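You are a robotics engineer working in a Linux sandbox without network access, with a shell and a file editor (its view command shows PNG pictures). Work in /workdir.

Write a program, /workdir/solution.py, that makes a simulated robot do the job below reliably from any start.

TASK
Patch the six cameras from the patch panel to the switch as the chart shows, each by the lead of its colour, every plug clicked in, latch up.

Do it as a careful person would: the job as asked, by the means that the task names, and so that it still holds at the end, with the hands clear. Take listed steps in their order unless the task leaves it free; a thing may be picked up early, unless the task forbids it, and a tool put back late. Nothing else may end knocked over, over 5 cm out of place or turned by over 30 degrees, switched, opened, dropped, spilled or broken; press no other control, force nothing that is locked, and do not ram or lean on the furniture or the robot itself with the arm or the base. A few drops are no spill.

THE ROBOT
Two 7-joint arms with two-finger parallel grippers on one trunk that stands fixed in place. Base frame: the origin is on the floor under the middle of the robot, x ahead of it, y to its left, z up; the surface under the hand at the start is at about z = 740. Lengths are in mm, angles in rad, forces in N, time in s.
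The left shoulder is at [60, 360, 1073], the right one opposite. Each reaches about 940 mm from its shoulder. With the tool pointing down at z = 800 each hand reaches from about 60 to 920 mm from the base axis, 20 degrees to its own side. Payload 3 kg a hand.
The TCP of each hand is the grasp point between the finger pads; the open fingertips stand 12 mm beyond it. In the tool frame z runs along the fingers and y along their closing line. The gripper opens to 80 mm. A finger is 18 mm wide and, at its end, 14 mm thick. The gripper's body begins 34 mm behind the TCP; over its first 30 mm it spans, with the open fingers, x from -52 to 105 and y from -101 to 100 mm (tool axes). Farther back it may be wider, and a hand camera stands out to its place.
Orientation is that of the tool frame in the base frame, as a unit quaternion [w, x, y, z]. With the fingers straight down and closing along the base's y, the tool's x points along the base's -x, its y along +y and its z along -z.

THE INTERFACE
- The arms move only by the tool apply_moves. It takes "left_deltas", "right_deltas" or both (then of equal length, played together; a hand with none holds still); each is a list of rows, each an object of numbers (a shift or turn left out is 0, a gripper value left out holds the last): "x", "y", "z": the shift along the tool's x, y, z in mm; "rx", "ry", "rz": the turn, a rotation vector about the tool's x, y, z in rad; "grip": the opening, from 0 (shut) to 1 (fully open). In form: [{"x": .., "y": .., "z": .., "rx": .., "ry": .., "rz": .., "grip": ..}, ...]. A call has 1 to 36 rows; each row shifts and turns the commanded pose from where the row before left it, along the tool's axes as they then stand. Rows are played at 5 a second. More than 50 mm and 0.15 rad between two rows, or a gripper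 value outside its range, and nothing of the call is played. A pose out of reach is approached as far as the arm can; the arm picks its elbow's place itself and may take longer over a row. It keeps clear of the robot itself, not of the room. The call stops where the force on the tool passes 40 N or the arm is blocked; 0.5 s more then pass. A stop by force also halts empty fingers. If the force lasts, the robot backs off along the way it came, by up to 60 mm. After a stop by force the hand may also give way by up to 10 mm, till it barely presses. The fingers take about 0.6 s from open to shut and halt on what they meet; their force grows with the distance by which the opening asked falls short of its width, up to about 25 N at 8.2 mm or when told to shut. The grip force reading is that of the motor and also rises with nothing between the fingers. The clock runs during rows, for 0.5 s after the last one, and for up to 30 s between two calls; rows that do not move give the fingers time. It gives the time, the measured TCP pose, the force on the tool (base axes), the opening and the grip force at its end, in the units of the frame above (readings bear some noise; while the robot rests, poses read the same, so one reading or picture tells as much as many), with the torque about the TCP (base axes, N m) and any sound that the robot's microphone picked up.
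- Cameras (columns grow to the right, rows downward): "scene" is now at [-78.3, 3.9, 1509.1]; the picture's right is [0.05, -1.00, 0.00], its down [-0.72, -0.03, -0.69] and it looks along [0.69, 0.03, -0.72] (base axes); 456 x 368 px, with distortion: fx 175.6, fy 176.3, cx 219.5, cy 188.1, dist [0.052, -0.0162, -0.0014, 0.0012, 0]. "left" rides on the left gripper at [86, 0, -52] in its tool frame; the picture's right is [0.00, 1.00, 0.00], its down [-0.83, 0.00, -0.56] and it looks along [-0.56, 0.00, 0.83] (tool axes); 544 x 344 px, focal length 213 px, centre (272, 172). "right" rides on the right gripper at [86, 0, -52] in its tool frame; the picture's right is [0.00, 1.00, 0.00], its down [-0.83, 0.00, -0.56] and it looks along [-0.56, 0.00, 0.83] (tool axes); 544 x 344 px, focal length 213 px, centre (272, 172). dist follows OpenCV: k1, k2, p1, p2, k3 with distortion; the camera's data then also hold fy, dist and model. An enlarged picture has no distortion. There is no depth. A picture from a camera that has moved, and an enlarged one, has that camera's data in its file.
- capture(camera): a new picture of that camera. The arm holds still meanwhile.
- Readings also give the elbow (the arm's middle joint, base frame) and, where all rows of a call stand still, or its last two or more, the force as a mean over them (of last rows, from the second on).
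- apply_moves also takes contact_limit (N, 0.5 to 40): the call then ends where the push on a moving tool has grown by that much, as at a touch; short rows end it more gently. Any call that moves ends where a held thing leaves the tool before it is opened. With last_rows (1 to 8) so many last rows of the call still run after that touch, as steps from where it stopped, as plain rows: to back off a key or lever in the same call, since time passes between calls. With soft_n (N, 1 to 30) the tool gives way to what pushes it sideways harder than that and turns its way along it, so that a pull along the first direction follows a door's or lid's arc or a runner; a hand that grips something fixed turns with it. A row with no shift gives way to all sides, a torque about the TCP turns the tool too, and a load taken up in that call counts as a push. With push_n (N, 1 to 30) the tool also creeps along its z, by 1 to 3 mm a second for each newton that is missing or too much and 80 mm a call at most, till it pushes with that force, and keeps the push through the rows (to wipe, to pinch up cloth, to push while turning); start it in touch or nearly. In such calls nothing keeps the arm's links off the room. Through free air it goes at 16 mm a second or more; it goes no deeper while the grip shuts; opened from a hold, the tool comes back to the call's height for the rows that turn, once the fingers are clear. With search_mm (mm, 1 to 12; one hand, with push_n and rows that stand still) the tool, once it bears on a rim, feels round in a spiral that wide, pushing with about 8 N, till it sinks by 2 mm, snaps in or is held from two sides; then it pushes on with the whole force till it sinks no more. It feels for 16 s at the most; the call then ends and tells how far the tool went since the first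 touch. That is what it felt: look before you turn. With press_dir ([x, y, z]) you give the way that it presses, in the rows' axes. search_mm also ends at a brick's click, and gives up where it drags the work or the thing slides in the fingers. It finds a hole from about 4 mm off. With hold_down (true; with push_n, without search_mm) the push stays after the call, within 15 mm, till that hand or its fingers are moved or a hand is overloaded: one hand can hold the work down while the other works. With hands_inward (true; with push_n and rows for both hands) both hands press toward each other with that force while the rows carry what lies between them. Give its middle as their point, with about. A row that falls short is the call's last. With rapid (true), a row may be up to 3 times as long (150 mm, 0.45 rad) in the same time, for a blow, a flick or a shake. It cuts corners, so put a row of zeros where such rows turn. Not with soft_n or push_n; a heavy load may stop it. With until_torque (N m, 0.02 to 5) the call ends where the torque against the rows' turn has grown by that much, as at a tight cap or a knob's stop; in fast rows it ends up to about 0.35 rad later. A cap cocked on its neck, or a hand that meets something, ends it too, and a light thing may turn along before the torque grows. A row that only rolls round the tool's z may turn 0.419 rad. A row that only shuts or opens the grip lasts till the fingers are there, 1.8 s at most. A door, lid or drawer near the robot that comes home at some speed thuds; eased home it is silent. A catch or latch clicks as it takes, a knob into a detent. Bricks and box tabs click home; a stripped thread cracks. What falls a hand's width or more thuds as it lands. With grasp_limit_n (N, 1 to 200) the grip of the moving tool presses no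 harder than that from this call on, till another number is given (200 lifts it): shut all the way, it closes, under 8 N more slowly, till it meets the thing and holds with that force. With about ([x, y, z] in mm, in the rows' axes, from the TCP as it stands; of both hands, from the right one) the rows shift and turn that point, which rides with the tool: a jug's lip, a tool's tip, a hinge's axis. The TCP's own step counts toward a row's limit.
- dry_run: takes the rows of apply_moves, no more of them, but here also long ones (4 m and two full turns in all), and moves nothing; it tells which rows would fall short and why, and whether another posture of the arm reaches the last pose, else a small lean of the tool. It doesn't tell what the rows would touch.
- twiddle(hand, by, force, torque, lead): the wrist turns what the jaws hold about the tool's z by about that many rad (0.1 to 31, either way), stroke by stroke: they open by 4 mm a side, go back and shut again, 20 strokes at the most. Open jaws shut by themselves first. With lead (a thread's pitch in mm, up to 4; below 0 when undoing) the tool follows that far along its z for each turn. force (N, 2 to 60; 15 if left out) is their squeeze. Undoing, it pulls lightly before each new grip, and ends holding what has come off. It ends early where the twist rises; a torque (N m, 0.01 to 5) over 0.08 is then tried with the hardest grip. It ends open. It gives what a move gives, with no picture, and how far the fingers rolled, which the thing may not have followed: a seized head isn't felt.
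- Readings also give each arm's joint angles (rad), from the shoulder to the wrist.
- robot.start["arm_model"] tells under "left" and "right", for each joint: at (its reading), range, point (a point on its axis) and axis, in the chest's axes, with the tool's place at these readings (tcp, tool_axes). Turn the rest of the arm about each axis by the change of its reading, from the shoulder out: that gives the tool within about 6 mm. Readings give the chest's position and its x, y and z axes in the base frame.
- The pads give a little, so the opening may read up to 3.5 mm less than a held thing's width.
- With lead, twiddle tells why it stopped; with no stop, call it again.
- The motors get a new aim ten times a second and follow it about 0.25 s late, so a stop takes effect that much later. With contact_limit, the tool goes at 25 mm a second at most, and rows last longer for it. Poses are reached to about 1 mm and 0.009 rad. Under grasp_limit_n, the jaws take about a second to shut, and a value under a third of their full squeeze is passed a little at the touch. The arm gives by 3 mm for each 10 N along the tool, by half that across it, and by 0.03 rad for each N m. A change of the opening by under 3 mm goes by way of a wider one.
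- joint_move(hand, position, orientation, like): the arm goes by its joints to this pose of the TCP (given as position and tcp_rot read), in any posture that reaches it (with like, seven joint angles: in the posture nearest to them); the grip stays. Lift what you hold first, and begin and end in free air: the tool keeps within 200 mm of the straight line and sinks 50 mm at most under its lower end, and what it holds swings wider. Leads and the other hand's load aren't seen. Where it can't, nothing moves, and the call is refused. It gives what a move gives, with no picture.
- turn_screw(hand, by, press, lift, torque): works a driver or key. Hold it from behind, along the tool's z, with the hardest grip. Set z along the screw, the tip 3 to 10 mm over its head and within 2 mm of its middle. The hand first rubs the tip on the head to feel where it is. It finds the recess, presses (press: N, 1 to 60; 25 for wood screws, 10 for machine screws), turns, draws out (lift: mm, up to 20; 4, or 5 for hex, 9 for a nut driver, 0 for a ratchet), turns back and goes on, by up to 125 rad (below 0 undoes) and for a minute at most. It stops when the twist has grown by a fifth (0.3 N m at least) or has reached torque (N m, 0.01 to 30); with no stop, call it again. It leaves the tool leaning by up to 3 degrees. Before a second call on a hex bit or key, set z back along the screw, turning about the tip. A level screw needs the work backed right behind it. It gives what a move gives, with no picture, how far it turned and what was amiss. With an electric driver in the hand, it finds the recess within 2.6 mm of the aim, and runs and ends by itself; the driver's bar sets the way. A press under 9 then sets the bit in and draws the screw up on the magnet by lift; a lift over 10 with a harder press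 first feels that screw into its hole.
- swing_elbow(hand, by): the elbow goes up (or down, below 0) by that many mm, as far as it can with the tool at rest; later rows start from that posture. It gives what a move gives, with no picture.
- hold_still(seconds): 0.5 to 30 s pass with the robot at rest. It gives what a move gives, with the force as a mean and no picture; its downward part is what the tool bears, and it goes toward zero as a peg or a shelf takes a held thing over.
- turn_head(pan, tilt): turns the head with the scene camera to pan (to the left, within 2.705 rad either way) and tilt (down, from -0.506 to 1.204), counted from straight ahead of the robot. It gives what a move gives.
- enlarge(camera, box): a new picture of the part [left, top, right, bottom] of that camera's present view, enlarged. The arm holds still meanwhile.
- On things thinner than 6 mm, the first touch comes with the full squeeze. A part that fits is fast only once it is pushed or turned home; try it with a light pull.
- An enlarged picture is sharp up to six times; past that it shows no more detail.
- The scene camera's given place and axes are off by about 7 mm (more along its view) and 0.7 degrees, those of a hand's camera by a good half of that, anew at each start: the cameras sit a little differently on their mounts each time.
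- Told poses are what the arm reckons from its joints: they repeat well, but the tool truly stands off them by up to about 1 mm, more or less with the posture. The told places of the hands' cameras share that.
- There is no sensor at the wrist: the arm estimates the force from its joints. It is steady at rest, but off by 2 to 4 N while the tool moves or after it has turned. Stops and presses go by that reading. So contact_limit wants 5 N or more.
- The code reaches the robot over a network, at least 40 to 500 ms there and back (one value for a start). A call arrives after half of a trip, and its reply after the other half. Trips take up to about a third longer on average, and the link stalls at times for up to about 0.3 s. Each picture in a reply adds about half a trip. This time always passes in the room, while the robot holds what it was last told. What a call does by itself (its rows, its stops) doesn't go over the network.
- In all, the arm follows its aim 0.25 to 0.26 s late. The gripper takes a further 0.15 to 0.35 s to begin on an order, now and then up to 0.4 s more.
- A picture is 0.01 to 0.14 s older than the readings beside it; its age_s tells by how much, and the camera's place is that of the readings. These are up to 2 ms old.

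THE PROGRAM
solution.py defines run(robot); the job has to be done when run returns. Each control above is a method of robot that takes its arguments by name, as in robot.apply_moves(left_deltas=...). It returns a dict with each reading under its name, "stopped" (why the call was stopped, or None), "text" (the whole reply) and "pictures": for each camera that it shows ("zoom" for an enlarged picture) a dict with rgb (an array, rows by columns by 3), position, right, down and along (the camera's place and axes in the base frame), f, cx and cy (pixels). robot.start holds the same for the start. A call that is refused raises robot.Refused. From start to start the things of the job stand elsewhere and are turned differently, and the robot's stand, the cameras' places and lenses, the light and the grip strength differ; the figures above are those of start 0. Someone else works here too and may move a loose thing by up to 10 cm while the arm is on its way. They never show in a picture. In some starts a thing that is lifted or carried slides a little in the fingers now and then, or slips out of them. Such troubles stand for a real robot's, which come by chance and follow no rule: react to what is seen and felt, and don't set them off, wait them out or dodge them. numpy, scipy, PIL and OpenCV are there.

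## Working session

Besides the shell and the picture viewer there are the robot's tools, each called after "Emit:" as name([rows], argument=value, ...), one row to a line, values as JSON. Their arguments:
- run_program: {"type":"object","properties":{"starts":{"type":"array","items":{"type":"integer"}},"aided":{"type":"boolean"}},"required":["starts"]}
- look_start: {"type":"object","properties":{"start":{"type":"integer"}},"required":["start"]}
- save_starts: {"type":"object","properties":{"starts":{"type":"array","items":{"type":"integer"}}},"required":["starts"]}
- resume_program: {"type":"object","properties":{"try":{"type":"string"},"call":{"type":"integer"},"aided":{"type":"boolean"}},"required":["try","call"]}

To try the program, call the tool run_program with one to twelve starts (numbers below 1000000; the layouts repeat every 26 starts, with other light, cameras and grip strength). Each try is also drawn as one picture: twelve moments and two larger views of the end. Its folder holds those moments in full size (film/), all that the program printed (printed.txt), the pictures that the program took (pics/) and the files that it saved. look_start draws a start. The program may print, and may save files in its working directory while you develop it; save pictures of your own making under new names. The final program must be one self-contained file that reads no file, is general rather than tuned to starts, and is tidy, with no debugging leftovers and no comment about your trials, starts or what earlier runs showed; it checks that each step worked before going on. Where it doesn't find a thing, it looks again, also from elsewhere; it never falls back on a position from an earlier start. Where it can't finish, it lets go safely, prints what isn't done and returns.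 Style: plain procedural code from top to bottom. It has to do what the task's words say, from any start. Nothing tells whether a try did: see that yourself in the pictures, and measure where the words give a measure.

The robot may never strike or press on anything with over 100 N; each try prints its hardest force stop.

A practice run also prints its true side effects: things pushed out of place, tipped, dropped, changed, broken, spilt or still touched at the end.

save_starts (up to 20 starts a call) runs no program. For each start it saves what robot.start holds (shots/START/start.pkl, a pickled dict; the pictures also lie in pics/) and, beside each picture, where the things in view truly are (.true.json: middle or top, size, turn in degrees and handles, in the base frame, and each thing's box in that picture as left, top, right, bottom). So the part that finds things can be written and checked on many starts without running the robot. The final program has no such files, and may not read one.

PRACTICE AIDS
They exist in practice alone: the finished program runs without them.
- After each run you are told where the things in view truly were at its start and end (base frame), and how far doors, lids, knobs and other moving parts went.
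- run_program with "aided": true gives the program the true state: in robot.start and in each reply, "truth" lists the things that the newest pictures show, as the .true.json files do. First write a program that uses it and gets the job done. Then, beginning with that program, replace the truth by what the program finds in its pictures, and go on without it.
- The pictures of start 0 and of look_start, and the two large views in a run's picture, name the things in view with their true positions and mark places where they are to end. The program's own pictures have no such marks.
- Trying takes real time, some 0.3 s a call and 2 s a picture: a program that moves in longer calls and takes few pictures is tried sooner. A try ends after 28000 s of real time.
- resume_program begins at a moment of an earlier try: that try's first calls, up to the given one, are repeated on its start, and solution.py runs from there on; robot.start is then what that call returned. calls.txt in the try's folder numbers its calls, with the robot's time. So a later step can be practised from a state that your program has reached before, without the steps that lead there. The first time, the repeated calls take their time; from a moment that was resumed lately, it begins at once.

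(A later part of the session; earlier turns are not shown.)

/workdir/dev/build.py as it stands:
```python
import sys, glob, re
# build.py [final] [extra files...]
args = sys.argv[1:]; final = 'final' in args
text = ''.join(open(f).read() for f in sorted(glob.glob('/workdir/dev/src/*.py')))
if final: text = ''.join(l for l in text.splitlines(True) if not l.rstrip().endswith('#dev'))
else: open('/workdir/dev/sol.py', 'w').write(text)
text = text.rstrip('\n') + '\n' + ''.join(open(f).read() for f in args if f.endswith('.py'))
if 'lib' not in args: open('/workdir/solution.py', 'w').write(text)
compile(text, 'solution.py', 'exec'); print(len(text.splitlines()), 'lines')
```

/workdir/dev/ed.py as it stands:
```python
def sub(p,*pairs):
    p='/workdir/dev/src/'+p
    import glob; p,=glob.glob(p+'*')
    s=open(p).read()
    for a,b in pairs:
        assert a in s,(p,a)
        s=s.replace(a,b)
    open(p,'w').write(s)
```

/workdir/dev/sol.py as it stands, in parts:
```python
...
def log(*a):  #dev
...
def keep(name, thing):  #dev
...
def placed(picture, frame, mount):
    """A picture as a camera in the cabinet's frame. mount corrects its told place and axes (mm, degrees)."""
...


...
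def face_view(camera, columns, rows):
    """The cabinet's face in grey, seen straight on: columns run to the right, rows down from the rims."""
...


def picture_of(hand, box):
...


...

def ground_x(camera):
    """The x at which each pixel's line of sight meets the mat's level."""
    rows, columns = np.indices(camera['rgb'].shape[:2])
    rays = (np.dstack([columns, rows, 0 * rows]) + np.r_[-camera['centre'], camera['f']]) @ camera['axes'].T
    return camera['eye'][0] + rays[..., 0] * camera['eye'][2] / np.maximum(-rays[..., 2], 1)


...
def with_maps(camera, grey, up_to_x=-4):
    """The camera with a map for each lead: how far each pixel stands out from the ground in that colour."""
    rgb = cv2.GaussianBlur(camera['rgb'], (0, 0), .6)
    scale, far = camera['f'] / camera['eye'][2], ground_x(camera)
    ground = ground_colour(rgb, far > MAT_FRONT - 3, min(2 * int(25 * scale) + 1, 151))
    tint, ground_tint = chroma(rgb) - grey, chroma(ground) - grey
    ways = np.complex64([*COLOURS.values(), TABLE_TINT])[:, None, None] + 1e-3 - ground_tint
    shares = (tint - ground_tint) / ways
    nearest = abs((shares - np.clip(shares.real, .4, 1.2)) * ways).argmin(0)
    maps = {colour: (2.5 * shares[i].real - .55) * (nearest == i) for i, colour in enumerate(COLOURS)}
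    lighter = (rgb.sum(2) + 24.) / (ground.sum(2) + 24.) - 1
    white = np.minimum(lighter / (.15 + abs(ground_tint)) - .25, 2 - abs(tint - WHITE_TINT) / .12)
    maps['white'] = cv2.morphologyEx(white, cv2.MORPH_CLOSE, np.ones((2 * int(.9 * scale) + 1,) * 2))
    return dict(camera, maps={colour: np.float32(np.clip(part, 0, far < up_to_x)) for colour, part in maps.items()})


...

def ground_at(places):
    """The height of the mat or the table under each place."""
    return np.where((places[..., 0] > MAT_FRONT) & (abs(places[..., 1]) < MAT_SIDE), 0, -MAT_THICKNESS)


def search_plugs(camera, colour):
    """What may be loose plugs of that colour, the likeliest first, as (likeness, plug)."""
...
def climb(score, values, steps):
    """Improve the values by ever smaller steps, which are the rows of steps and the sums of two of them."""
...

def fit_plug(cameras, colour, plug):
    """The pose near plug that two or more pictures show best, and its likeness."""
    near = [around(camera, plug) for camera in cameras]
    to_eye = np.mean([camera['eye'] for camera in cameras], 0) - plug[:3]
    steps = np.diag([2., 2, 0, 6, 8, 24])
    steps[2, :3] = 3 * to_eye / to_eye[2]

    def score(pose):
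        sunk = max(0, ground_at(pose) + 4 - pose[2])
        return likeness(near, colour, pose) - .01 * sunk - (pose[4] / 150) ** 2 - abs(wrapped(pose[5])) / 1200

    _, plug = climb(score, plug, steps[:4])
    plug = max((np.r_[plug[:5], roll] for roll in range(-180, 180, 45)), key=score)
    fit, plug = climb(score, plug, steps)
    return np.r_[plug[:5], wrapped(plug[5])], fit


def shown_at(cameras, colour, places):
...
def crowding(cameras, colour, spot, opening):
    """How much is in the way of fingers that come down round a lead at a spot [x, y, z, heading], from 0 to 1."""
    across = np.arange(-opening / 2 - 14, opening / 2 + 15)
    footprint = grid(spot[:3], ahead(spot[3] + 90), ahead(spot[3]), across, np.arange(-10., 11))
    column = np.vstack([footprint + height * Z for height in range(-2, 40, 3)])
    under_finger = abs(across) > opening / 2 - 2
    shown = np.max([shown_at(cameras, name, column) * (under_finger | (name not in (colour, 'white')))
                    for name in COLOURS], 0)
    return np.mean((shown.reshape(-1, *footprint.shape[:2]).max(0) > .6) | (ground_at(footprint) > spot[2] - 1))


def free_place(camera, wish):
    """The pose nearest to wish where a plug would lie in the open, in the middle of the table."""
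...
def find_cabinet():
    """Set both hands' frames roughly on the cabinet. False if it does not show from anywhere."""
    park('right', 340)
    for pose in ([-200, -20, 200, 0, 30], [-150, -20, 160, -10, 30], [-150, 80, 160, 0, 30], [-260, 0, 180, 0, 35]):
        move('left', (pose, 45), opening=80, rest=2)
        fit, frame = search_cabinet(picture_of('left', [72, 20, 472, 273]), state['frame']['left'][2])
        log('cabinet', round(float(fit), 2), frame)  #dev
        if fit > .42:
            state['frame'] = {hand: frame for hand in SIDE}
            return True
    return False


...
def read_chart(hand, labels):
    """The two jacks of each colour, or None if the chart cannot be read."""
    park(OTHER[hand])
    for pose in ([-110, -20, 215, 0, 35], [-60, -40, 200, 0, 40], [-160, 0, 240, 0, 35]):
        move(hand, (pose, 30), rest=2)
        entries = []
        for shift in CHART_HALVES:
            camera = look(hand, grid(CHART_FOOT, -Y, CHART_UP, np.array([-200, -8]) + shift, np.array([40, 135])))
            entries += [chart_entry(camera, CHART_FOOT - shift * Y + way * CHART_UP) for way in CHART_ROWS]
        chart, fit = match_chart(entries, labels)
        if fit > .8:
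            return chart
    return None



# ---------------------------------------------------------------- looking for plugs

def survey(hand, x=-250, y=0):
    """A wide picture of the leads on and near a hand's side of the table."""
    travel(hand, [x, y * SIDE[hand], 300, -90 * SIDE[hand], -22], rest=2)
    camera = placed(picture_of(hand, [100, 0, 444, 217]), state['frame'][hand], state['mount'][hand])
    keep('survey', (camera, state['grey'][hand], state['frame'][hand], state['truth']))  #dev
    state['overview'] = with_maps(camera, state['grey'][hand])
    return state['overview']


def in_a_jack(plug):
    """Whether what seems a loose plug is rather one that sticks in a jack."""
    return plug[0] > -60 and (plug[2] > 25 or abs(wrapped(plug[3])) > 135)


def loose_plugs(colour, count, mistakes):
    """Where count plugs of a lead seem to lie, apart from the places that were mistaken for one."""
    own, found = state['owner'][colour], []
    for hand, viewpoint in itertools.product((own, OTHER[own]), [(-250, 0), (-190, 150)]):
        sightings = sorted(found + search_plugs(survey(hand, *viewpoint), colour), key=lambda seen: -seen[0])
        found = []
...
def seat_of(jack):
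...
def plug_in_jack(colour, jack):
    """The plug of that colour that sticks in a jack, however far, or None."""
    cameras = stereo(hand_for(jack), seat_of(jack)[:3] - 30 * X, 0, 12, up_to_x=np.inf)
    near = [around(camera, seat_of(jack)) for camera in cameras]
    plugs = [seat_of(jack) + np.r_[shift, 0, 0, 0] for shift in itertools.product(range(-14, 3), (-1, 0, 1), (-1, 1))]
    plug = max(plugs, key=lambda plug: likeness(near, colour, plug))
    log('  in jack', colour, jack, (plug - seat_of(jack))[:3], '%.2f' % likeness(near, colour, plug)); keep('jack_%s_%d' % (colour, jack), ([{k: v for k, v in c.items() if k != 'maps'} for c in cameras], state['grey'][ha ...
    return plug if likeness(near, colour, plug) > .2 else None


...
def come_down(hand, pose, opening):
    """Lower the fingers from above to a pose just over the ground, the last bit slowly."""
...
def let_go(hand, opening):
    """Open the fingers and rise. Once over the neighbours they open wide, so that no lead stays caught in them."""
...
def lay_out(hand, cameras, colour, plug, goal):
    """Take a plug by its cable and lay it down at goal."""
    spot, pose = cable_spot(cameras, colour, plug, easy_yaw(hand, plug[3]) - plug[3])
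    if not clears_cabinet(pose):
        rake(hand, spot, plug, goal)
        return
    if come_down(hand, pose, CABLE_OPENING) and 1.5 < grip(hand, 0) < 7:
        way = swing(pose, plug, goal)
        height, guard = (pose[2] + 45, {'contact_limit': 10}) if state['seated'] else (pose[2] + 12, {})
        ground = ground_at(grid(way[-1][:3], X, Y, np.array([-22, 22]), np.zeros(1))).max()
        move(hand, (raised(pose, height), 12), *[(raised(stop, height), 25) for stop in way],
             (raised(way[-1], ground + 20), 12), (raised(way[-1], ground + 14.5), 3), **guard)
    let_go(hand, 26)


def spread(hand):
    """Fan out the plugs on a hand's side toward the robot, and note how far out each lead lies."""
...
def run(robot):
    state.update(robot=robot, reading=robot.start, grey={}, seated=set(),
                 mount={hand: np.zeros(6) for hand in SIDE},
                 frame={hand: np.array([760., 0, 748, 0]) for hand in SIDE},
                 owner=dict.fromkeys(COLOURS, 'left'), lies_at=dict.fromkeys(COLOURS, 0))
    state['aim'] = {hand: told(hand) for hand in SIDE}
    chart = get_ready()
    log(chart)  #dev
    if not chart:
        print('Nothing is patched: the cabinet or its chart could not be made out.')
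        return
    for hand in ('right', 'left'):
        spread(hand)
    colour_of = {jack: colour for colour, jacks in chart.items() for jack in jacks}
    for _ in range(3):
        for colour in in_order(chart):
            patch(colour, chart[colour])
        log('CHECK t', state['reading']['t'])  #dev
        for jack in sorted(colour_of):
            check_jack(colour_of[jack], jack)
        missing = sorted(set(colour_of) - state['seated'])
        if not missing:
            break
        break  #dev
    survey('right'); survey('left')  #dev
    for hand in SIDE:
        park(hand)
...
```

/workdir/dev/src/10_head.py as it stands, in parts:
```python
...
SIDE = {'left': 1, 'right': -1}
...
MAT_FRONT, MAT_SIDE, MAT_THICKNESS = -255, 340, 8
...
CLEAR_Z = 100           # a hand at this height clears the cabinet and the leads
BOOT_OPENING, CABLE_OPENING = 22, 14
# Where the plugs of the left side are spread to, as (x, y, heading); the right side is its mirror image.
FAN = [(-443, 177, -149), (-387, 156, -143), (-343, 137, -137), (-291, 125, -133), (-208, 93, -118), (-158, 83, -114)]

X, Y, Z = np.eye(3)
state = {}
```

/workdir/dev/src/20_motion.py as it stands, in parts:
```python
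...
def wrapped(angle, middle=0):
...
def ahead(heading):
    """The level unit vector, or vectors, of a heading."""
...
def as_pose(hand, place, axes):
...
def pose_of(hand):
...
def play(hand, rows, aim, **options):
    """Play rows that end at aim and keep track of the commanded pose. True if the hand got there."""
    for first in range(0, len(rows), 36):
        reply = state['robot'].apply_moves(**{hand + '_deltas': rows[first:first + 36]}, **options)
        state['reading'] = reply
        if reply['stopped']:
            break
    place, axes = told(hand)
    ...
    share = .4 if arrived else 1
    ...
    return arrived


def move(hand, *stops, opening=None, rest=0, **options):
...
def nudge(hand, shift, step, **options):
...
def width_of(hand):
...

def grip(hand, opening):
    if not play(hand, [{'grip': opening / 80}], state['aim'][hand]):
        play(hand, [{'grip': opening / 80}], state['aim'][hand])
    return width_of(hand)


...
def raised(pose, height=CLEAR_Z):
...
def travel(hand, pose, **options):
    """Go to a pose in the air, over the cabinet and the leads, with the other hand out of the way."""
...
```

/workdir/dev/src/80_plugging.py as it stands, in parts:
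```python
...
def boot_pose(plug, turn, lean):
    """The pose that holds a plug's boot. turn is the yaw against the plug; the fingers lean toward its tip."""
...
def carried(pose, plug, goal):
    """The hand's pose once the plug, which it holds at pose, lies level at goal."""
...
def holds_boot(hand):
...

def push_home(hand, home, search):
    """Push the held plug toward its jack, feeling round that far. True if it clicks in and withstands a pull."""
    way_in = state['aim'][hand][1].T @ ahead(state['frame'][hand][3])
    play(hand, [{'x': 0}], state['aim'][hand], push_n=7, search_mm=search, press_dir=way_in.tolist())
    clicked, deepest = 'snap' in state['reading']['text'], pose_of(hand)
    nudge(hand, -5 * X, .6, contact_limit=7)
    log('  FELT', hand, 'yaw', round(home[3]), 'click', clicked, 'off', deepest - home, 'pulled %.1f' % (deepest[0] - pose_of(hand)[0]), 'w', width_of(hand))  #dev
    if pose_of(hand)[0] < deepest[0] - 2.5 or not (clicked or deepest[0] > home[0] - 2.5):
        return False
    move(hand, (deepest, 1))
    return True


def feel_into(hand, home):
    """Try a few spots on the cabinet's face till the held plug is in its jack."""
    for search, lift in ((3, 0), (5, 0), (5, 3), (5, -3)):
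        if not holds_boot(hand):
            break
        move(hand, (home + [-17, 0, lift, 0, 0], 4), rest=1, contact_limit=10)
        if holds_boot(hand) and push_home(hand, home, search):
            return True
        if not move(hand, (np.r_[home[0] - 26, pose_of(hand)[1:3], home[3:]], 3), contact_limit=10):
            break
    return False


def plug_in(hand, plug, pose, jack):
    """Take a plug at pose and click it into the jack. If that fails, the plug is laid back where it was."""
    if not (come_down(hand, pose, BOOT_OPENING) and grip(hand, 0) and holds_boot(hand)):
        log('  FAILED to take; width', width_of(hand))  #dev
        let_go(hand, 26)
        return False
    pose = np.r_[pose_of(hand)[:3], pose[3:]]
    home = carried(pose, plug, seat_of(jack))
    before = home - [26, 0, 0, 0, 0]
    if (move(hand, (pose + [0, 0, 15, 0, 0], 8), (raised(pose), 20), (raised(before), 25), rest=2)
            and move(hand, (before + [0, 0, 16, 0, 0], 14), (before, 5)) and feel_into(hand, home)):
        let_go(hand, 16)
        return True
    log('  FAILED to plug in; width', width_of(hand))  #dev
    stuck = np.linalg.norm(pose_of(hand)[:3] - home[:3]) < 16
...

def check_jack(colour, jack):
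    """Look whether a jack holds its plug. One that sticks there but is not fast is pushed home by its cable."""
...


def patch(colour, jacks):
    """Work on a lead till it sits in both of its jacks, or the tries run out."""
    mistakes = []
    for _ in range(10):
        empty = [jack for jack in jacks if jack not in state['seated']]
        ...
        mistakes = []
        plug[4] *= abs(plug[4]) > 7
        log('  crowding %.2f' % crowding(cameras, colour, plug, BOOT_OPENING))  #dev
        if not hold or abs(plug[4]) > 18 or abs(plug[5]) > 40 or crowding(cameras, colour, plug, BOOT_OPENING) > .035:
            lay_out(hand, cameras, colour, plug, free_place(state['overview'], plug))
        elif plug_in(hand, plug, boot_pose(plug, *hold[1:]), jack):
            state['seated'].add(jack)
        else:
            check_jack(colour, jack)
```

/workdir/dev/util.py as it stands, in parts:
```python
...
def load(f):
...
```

View /workdir/pics/m3.png

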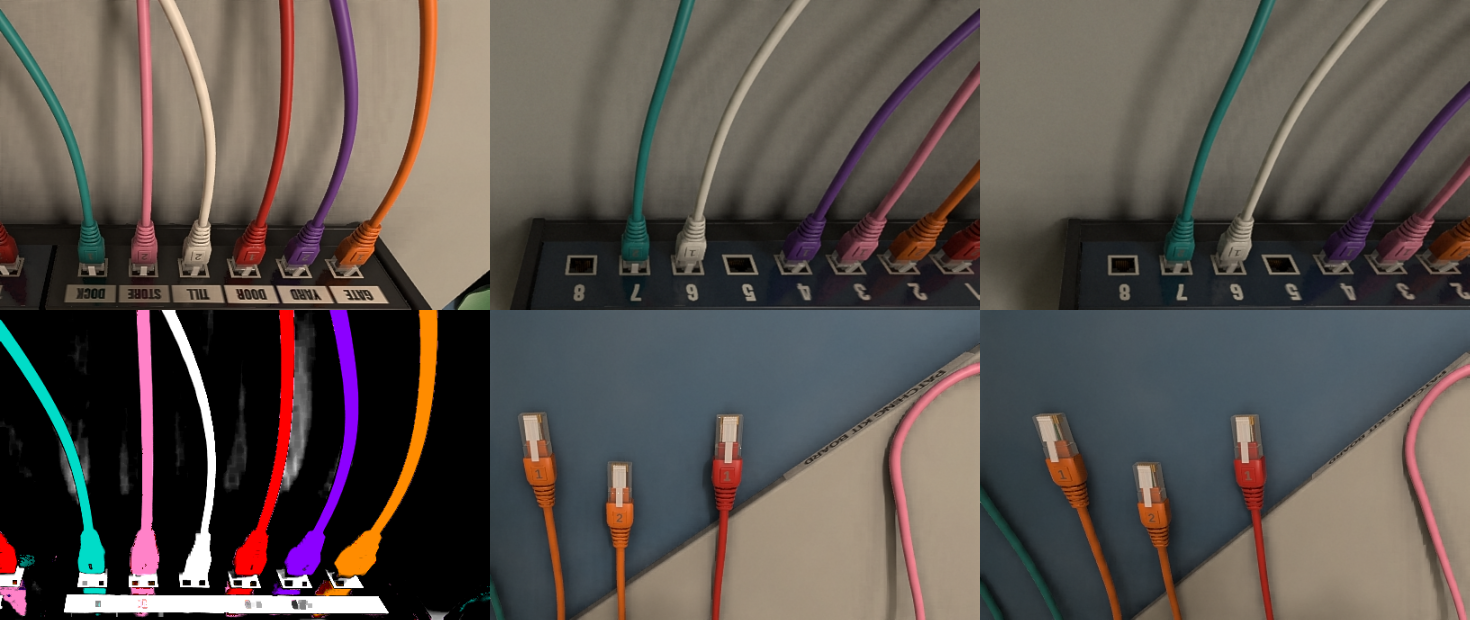

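```bash
cd /workdir/dev; python3 seg.py 016_1 682 722 fk | head -40; python3 sv.py 4 0.68 '016_1:S1;17' 
```

```text
 r 682.8 [-14 -22 100 -1 8] err[-1 -0 -4 0 0] F[1 0 -3] w 69.7
PATCH orange [0] t 682.8
 kept k038_state
 r 686.5 [-250 -0 300 90 -22] err[0 0 -3 -0 0] F[5 -1 -6] w 69.7
 kept k039_survey
 seen orange 0.77 [-365 -146 160] 0.41 [-276 -181 150] 0.40 [-124 -93 90]
 r 690.8 [-200 -400 250 -0 -0] F[0 2 -1] w 69.7
 hold ('left', -180, 8) jack 0
 l 694.8 [-363 -185 125 -20 0] F[-1 0 1] w 70.2
 l 696.6 [-339 -119 125 -20 0] F[-2 1 1] w 70.2
 kept k040_inspect_orange
 inspected orange [-362.8 -144.4 -3.1 155.3 -5. 0. ] fit 0.81 guess [-365.4 -146.6 160. ] TRUE err [ 0.9 0.9 -0.8] dyaw -0.5 tilt -4 h 12
 crowding 0.11
 cable 11 [3 3 2 3 4 5 6 7 8 9] [-322.8 -162.8 -1.6 155.3]
 l 700.0 [-323 -163 100 -25 0] F[-0 1 2] w 13.9
 l 701.5 [-323 -163 27 -25 -0] F[-1 0 1] w 13.9
 l 703.5 [-323 -163 5 -25 0] err[0 -1 4 -0 0] F[-2 2 9] w 13.8
 l 704.8 [-323 -163 6 -25 0] err[0 -2 2 -0 -0] F[-2 0 9] w 3.5
 l 710.6 [-308 -128 6 -25 0] F[-1 0 0] w 3.5
 l 711.6 [-308 -128 6 -25 0] F[-0 2 1] w 19.7 ['stop 1: passed its limit at 40 N (the readings are from after the st
 l 712.9 [-308 -128 5 -25 0] F[0 -0 1] w 25.6
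 l 714.3 [-308 -128 23 -25 0] F[-1 0 -1] w 25.6
 l 715.8 [-308 -128 23 -25 0] F[-1 1 -0] w 69.6
 l 717.3 [-308 -128 100 -25 0] F[0 1 -2] w 69.6
PATCH orange [0] t 717.3
 kept k041_state
 l 720.8 [-200 400 250 -0 0] F[-1 -1 -3] w 69.6
```

View /workdir/pics/m3.png

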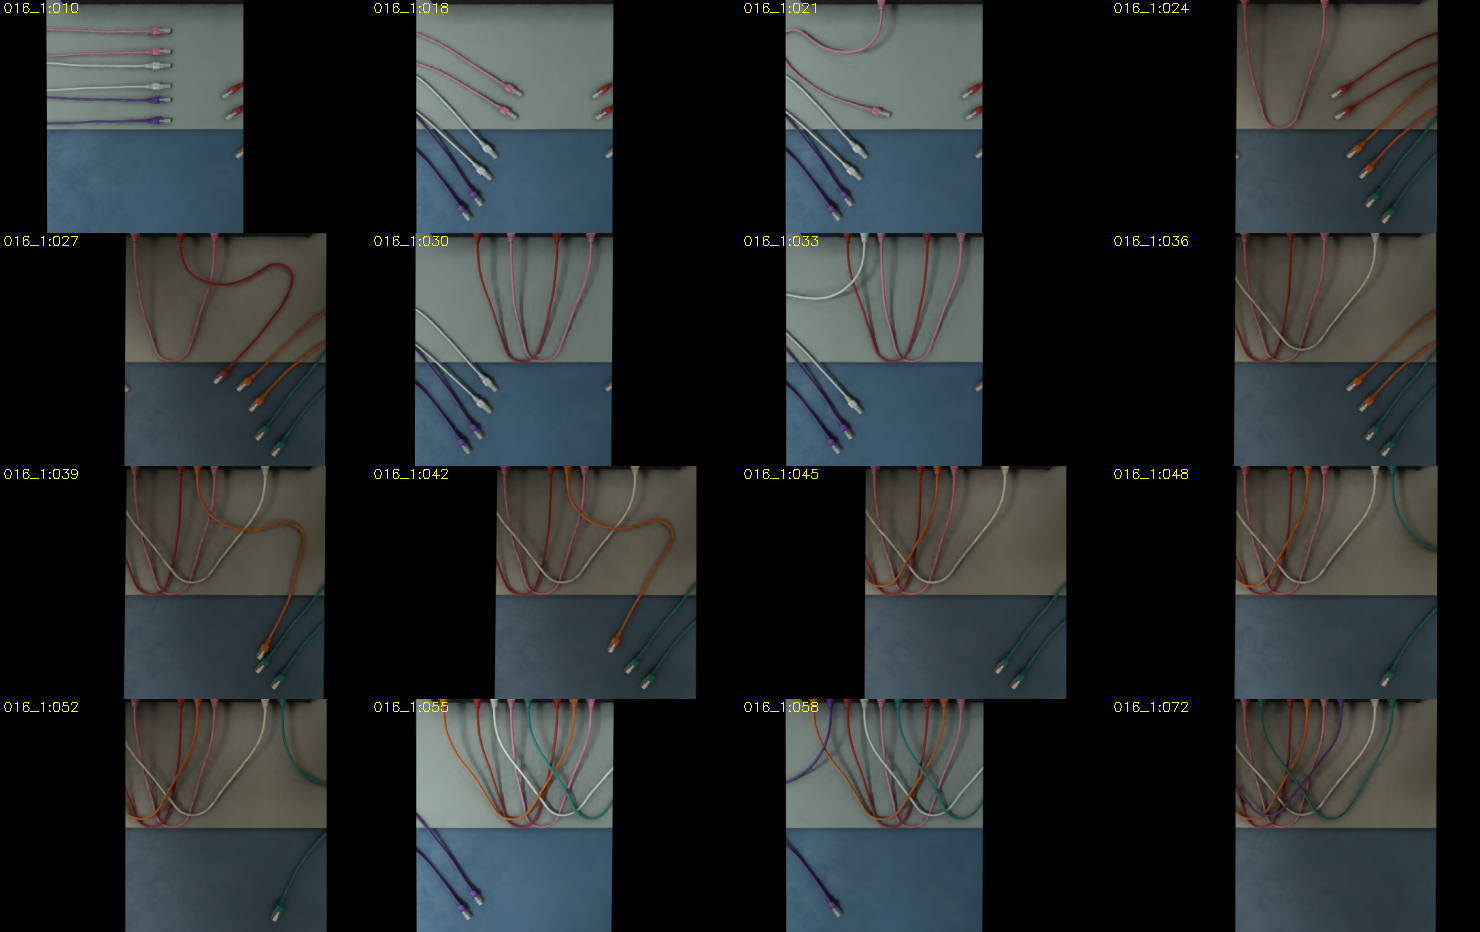

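```bash
cd /workdir/dev; cat > slides.py <<'E'
import sys,re,glob,collections,numpy as np
num=lambda s:[float(v) for v in re.findall(r'-?[\d.]+',s)]
T=collections.defaultdict(list)
for d in sorted(glob.glob('/workdir/runs/%s'%sys.argv[1])):
    out=[]; ws=None
    for l in open(d+'/log.txt'):
        if l.startswith('  inspected'):
            ws=[]; v=num(l.split('[')[1].split(']')[0]); t=re.findall(r'dyaw (\S+) tilt (\S+)',l)
            if t and abs(float(t[0][0]))<3 and v[2]<7 and float(l.split('fit')[1].split()[0])>.5:
                dist=(-255-v[0])/max(-np.cos(np.radians(v[3])),.1); T[max(int(dist//15*15),-30)].append((int(t[0][1]),v[4]))
        m=re.match(r'    (\w+) t ([\d.]+) aim (\[.*?\]) err (\[.*?\]) F (\[.*?\]) w (\S+)',l)
        if m and ws is not None and 9<float(m[6])<13.2: ws.append(float(m[6]))
        if l.startswith('  FELT') and ws:
            off=num(l.split('[')[1].split(']')[0]); ch=round(10*(ws[2]-ws[0]))
            out.append('%d%s'%(ch,'' if 'True' in l else '~' if off[0]>-3 and float(l.split('pulled')[1].split()[0])<2.5 else 'X')); ws=None
    print(d[14:],' '.join(out))
if len(sys.argv)>2:
  for k in sorted(T): a=np.array(T[k]); print(k,len(a),'true %.1f (%d..%d)'%(a[:,0].mean(),a[:,0].min(),a[:,0].max()),'est err %.1f sd %.1f'%((a[:,1]-a[:,0]).mean(),(a[:,1]-a[:,0]).std()))
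E
python3 slides.py '01[456]*' t
```

```text
014_start0 0 0 0~ 0 0 4 0 0
014_start1 1 0 0
014_start13 0 0 0 0 0 0 0 0 0 0
014_start130 0 0 0 0 0~ 0 0~ 0 0 0 0
014_start2 0 0 0 0 0 0X 0X 0X
014_start3 0 0 0 0 0 0~ 0 0
014_start5 0 0 0X
014_start9 0 0 0X
015_start1 
015_start2 
015_start9 
016_start0 0 0 0 0 0~ 0 0~ 0 0 0 0 0
016_start1 1 0X -3X 1 0~ 0 0~ 0 1 -2X 0X 0 0
016_start130 0 0 0 0 0~ 0 0~ 0 0 0 0 -3X 0
016_start3 0 0 0 0 0~ 0X 0X -2X 0X 0X 0X
016_start5 0 0 0 0 0~ 0X 0X 0X 0X 0X 0X 0X 0X 0X 0X 0X 0X 0X 0X 0X 0X 0X 0X 0X
016_start9 0 0 0 0 0~ 0X 0X 0X
-30 214 true -0.3 (-6..0) est err 0.3 sd 1.4
15 10 true -6.8 (-7..-6) est err -1.7 sd 1.1
30 4 true -6.8 (-7..-6) est err -2.0 sd 0.7
45 23 true -6.0 (-6..-6) est err 1.2 sd 2.1
60 2 true -4.0 (-6..-2) est err 2.5 sd 0.5
75 3 true -5.3 (-7..-4) est err -2.0 sd 1.4
90 19 true -4.1 (-5..-4) est err 0.4 sd 3.0
105 17 true -3.8 (-7..2) est err 0.7 sd 2.8
120 2 true -3.5 (-4..-3) est err 1.0 sd 0.0
135 5 true -2.8 (-8..0) est err -1.6 sd 3.1
150 22 true -1.4 (-5..-1) est err -1.2 sd 3.0
165 19 true -3.6 (-6..-1) est err 0.3 sd 2.9
180 17 true -1.8 (-5..0) est err 0.4 sd 2.3
195 8 true -1.2 (-5..0) est err 1.5 sd 1.4
240 1 true 0.0 (0..0) est err -3.9 sd 0.0
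```

```bash
cd /workdir/dev; python3 - <<'E'
from ed import sub
sub('10',("BOOT_OPENING, CABLE_OPENING = 22, 14\n","BOOT_OPENING, CABLE_OPENING = 22, 14\nJACK_OPENING = 13.7     # frees a seated plug without pressing on its neighbours\nFRONT_VIEW = [-200, -20, 200, 0, 30]   # a pose from which the whole cabinet shows\n"))
sub('60',('''def ground_x(camera):
    """The x at which each pixel's line of sight meets the mat's level."""
    rows, columns = np.indices(camera['rgb'].shape[:2])
    rays = (np.dstack([columns, rows, 0 * rows]) + np.r_[-camera['centre'], camera['f']]) @ camera['axes'].T
    return camera['eye'][0] + rays[..., 0] * camera['eye'][2] / np.maximum(-rays[..., 2], 1)
''','''def onto_mat(places):
    """How far each place lies behind the mat's front edge."""
    frame, mat = state['frame']['left'], state['mat_frame']
    return places[..., :3] @ ahead(mat[3] - frame[3]) + (frame - mat)[:3] @ ahead(mat[3]) - MAT_FRONT


def ground_at(places):
    """The height of the mat or the table under each place."""
    return np.where((onto_mat(places) > 0) & (abs(places[..., 1]) < MAT_SIDE), 0, -MAT_THICKNESS)


def pixel_places(camera):
    """Where each pixel's line of sight meets the mat's level."""
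    rows, columns = np.indices(camera['rgb'].shape[:2])
    rays = (np.dstack([columns, rows, 0 * rows]) + np.r_[-camera['centre'], camera['f']]) @ camera['axes'].T
    return camera['eye'] + rays * camera['eye'][2] / np.maximum(-rays[..., 2:], 1)
'''),
('''def ground_at(places):
    """The height of the mat or the table under each place."""
    return np.where((places[..., 0] > MAT_FRONT) & (abs(places[..., 1]) < MAT_SIDE), 0, -MAT_THICKNESS)


''',''),
("scale, far = camera['f'] / camera['eye'][2], ground_x(camera)","scale, places = camera['f'] / camera['eye'][2], pixel_places(camera)"),
("far > MAT_FRONT - 3,","onto_mat(places) > -3,"),
("    return dict(camera, maps={colour: np.float32(np.clip(part, 0, far < up_to_x)) for colour, part in maps.items()})","    wanted = places[..., 0] < up_to_x\n    return dict(camera, maps={colour: np.float32(np.clip(part, 0, wanted)) for colour, part in maps.items()})"),
("    return np.mean((shown.reshape(-1, *footprint.shape[:2]).max(0) > .6) | (ground_at(footprint) > spot[2] - 1))",
 "    edge = np.ptp(ground_at(np.array([footprint, footprint + 7 * X]))) > 0 and spot[2] < 2\n    return np.mean(shown.reshape(-1, *footprint.shape[:2]).max(0) > .6) + .1 * edge"),
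("[x, y, z, heading], from 0 to 1.","[x, y, z, heading]; 0 if nothing."),
('''    fit, plug = climb(score, plug, steps)
    return np.r_[plug[:5], wrapped(plug[5])], fit
''','''    fit, plug = climb(score, plug, steps)
    rise = resting_rise(plug) if abs(plug[4] - resting_rise(plug)) < 7 else plug[4]
    return np.r_[plug[:4], rise, wrapped(plug[5])], fit
'''.replace('rise =','slope =').replace(', rise,',', slope,')),
('''def fit_plug(''','''def resting_rise(plug):
    """How a plug slopes when nothing lies under it: nose down, if its cable comes over the mat's edge."""
    overhang = -onto_mat(plug) / max(-ahead(plug[3])[0], .1)
    return np.interp(overhang, [0, 15, 240], [0, -7, 0])


def fit_plug('''))
sub('65',("for pose in ([-200, -20, 200, 0, 30], ","for pose in (FRONT_VIEW, "),
('''        if fit > .8:
            return chart
    return None
''','''        if fit > .8:
            return chart
    return None


def follow_cabinet():
    """Note how the cabinet's labels look; in later calls, move the frames along if it has been shifted."""
    travel('left', FRONT_VIEW, opening=80, rest=2)
    picture, frame = picture_of('left', [72, 20, 472, 273]), state['frame']['left']
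    keep('follow', (picture, frame, state['mount']['left'], state.get('label_strip')))  #dev

    def strip(shift, reach=0):
        camera = placed(picture, frame + shift, state['mount']['left'])
        return face_view(camera, np.arange(-225. - reach, 226 + reach), np.arange(-30., -9))

    def fits(shift, reach=0):
        return cv2.matchTemplate(strip(shift, reach), state['label_strip'], cv2.TM_CCOEFF_NORMED)[0]

    state.setdefault('label_strip', strip(0))
    shifts = np.array(list(itertools.product(range(-111, 112, 3), [0.], [0], range(-20, 21))))
    shift = max(shifts, key=lambda shift: fits(shift, 110).max())
    shift[:3] += (fits(shift, 110).argmax() - 110) * ahead(frame[3] + shift[3] - 90)
    fit, shift = climb(lambda shift: fits(shift)[0], shift, np.diag([2, 1, 0, .5]))
    log('  FOLLOW', shift, '%.2f' % fit)  #dev
    if fit > .7 and np.abs(shift * [1, 1, 0, 3]).max() > 2:
        state['frame'] = {hand: state['frame'][hand] + shift for hand in SIDE}
'''))
sub('70',("up_to_x=np.inf","up_to_x=55"))
sub('75',('''    grip(hand, opening)
    nudge(hand, 18 * Z, 5, contact_limit=12)
''','''    above = as_pose(hand, *state['aim'][hand]) + [0, 0, 18, 0, 0]
    for wider, limit in ((0, 10), (-.5, 12), (.6, 14), (0, 25)):
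        grip(hand, opening + wider)
        if move(hand, (above, 4), contact_limit=limit):
            break
        log('  CAUGHT')  #dev
'''),("ground + 14.5","ground + 16.5"),("ground + 20)","ground + 22)"))
s=open('src/80_plugging.py').read()
a=s.index('def push_home'); b=s.index('def check_jack')
s=s[:a]+'''def push_home(hand, home, search):
    """Push the held plug toward its jack, feeling round that far. True if it goes in and withstands a pull."""
    way_in, clicks = state['aim'][hand][1].T @ ahead(state['frame'][hand][3]), state['clicks']
    play(hand, [{'x': 0}], state['aim'][hand], push_n=7, search_mm=search, press_dir=way_in.tolist())
    deepest = pose_of(hand)
    nudge(hand, -5 * X, .6, contact_limit=7)
    log('  FELT', hand, 'yaw', round(home[3]), 'click', state['clicks'] > clicks, 'off', deepest - home, 'pulled %.1f' % (deepest[0] - pose_of(hand)[0]), 'w', width_of(hand))  #dev
    inside = state['clicks'] > clicks or deepest[0] > home[0] - 3 and np.abs(deepest - home)[1:3].max() < 5
    if not inside or pose_of(hand)[0] < deepest[0] - 2.8:
        return False
    move(hand, (deepest, 1))
    return True


def feel_into(hand, home):
    """Bring the held plug down before its jack and try a few spots till it is in."""
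    if not move(hand, (home + [-26, 0, 16, 0, 0], 14), (home + [-26, 0, 0, 0, 0], 5)):
        return False
    for search, lift in ((3, 0), (5, 0), (5, 3), (5, -3)):
        move(hand, (home + [-17, 0, lift, 0, 0], 4), rest=1, contact_limit=10)
        if holds_boot(hand) and push_home(hand, home, search):
            return True
        back = np.r_[home[0] - 26, pose_of(hand)[1:3], home[3:]]
        if not (holds_boot(hand) and move(hand, (back, 3), contact_limit=10)):
            break
    return False


def take_plug(hand, pose):
    if come_down(hand, pose, BOOT_OPENING) and grip(hand, 0) and holds_boot(hand):
        return True
    log('  FAILED to take; width', width_of(hand))  #dev
    let_go(hand, 26)
    return False


def plug_in(hand, colour, plug, jack):
    """Click the plug that was just taken into its jack. If it slides in the fingers or does not go in, lay it back."""
    pose, width, clicks = as_pose(hand, *state['aim'][hand]), width_of(hand), state['clicks']
    home = carried(pose, plug, seat_of(jack))
    arrived = move(hand, (pose + [0, 0, 15, 0, 0], 8), (raised(pose), 20), (raised(home - [26, 0, 0, 0, 0]), 25), rest=2)
    pushed_in = arrived and width_of(hand) > width - .15 and feel_into(hand, home)
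    at_jack = np.linalg.norm((pose_of(hand) - home)[:3]) < 16
    log('  DONE' if pushed_in else '  FAILED to plug in', 'width', width, width_of(hand), 'at jack', at_jack)  #dev
    in_hand = width_of(hand) > 1.5 and not at_jack
    if in_hand and move(hand, (raised(pose_of(hand)), 15), (raised(pose), 25)):
        move(hand, (pose + [0, 0, 3, 0, 0], 5), contact_limit=10)
    let_go(hand, JACK_OPENING if at_jack else 26)
    if pushed_in and state['clicks'] > clicks:
        state['seated'].add(jack)
        return
    follow_cabinet()
    if not in_hand:
        check_jack(colour, jack)


'''+s[b:]
open('src/80_plugging.py','w').write(s)
sub('80',('''        plug[4] *= abs(plug[4]) > 7
''',''),
('''        if not hold or abs(plug[4]) > 18 or abs(plug[5]) > 40 or crowding(cameras, colour, plug, BOOT_OPENING) > .035:
            lay_out(hand, cameras, colour, plug, free_place(state['overview'], plug))
        elif plug_in(hand, plug, boot_pose(plug, *hold[1:]), jack):
            state['seated'].add(jack)
        else:
            check_jack(colour, jack)
''','''        awkward = abs(plug[4]) > 18 or abs(plug[5]) > 40 or crowding(cameras, colour, plug, BOOT_OPENING) > .035
        if awkward or missed or not hold:
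            lay_out(hand, cameras, colour, plug, free_place(state['overview'], plug))
            missed = False
        elif take_plug(hand, boot_pose(plug, *hold[1:])):
            plug_in(hand, colour, plug, jack)
        else:
            missed = True
'''),("    mistakes = []\n    for _ in range(10):","    mistakes, missed = [], False\n    for _ in range(10):\n        if state['reading']['t'] > 2300: return  #dev"))
sub('20',("        state['reading'] = reply\n        if reply['stopped']","        state['reading'] = reply\n        state['clicks'] += 'snap' in reply['text']\n        if reply['stopped']"))
sub('90',("seated=set(),\n","seated=set(), clicks=0,\n"),
("    for hand in ('right', 'left'):\n        spread(hand)\n","    state['mat_frame'] = state['frame']['left']\n    follow_cabinet()\n    for hand in ('right', 'left'):\n        spread(hand)\n    follow_cabinet()\n"),
("        for jack in sorted(colour_of):","        follow_cabinet()\n        for jack in sorted(colour_of):"))
E
echo "state.update(frame={'left':np.zeros(4)},mat_frame=np.zeros(4))" >> util.py
python3 build.py; cat > t18.py <<'E'
from util import *
import glob,sys
sol.keep=lambda *a:None; sol.hand_for=lambda j:'left'; state['grey']={'left':0}
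out=[]; sol.log=lambda *a: out.append('%s%d %.0f %s'%(a[1][0],a[2],a[3][0],a[4]))
for d in sorted(glob.glob('/workdir/runs/%s'%sys.argv[1])):
  out.clear()
  for f in sorted(glob.glob(d+'/k*_jack_*.pkl')):
    cams,grey=pickle.load(open(f,'rb')); col,j=f[:-4].split('_')[-2:]
    sol.stereo=lambda *a,**k:[with_maps(c,grey,**k) for c in cams]
    plug_in_jack(col,int(j))
  print(d[14:],'; '.join(out))
E
python3 t18.py '016_start[01]*'
```

```text
1074 lines
016_start0 r2 2 -0.58; r2 2 -0.58; r2 2 -0.58; r2 2 -0.58; o0 -3 0.69; p1 -1 0.66; r2 -1 0.66; w3 0 0.59; p4 0 0.71; t5 -2 0.64; r6 -3 0.68; o7 -3 0.71; p8 -2 0.76; p9 -2 0.65; w11 1 0.59; t12 -2 0.66
016_start1 t5 2 -0.59; o0 -1 0.68; p1 -1 0.66; r2 -1 0.65; w3 -1 0.54; p4 -1 0.73; t5 -1 0.65; r6 0 0.65; o7 -1 0.67; p8 -1 0.72; p9 -1 0.64; w11 2 0.58; t12 -1 0.66
016_start130 p9 2 -0.59; o0 -2 0.68; p1 -1 0.67; r2 -2 0.66; w3 -1 0.60; p4 -2 0.75; t5 -2 0.67; r6 -1 0.66; o7 -2 0.70; p8 -1 0.74; p9 -1 0.66; w11 2 0.58; t12 -2 0.66
```

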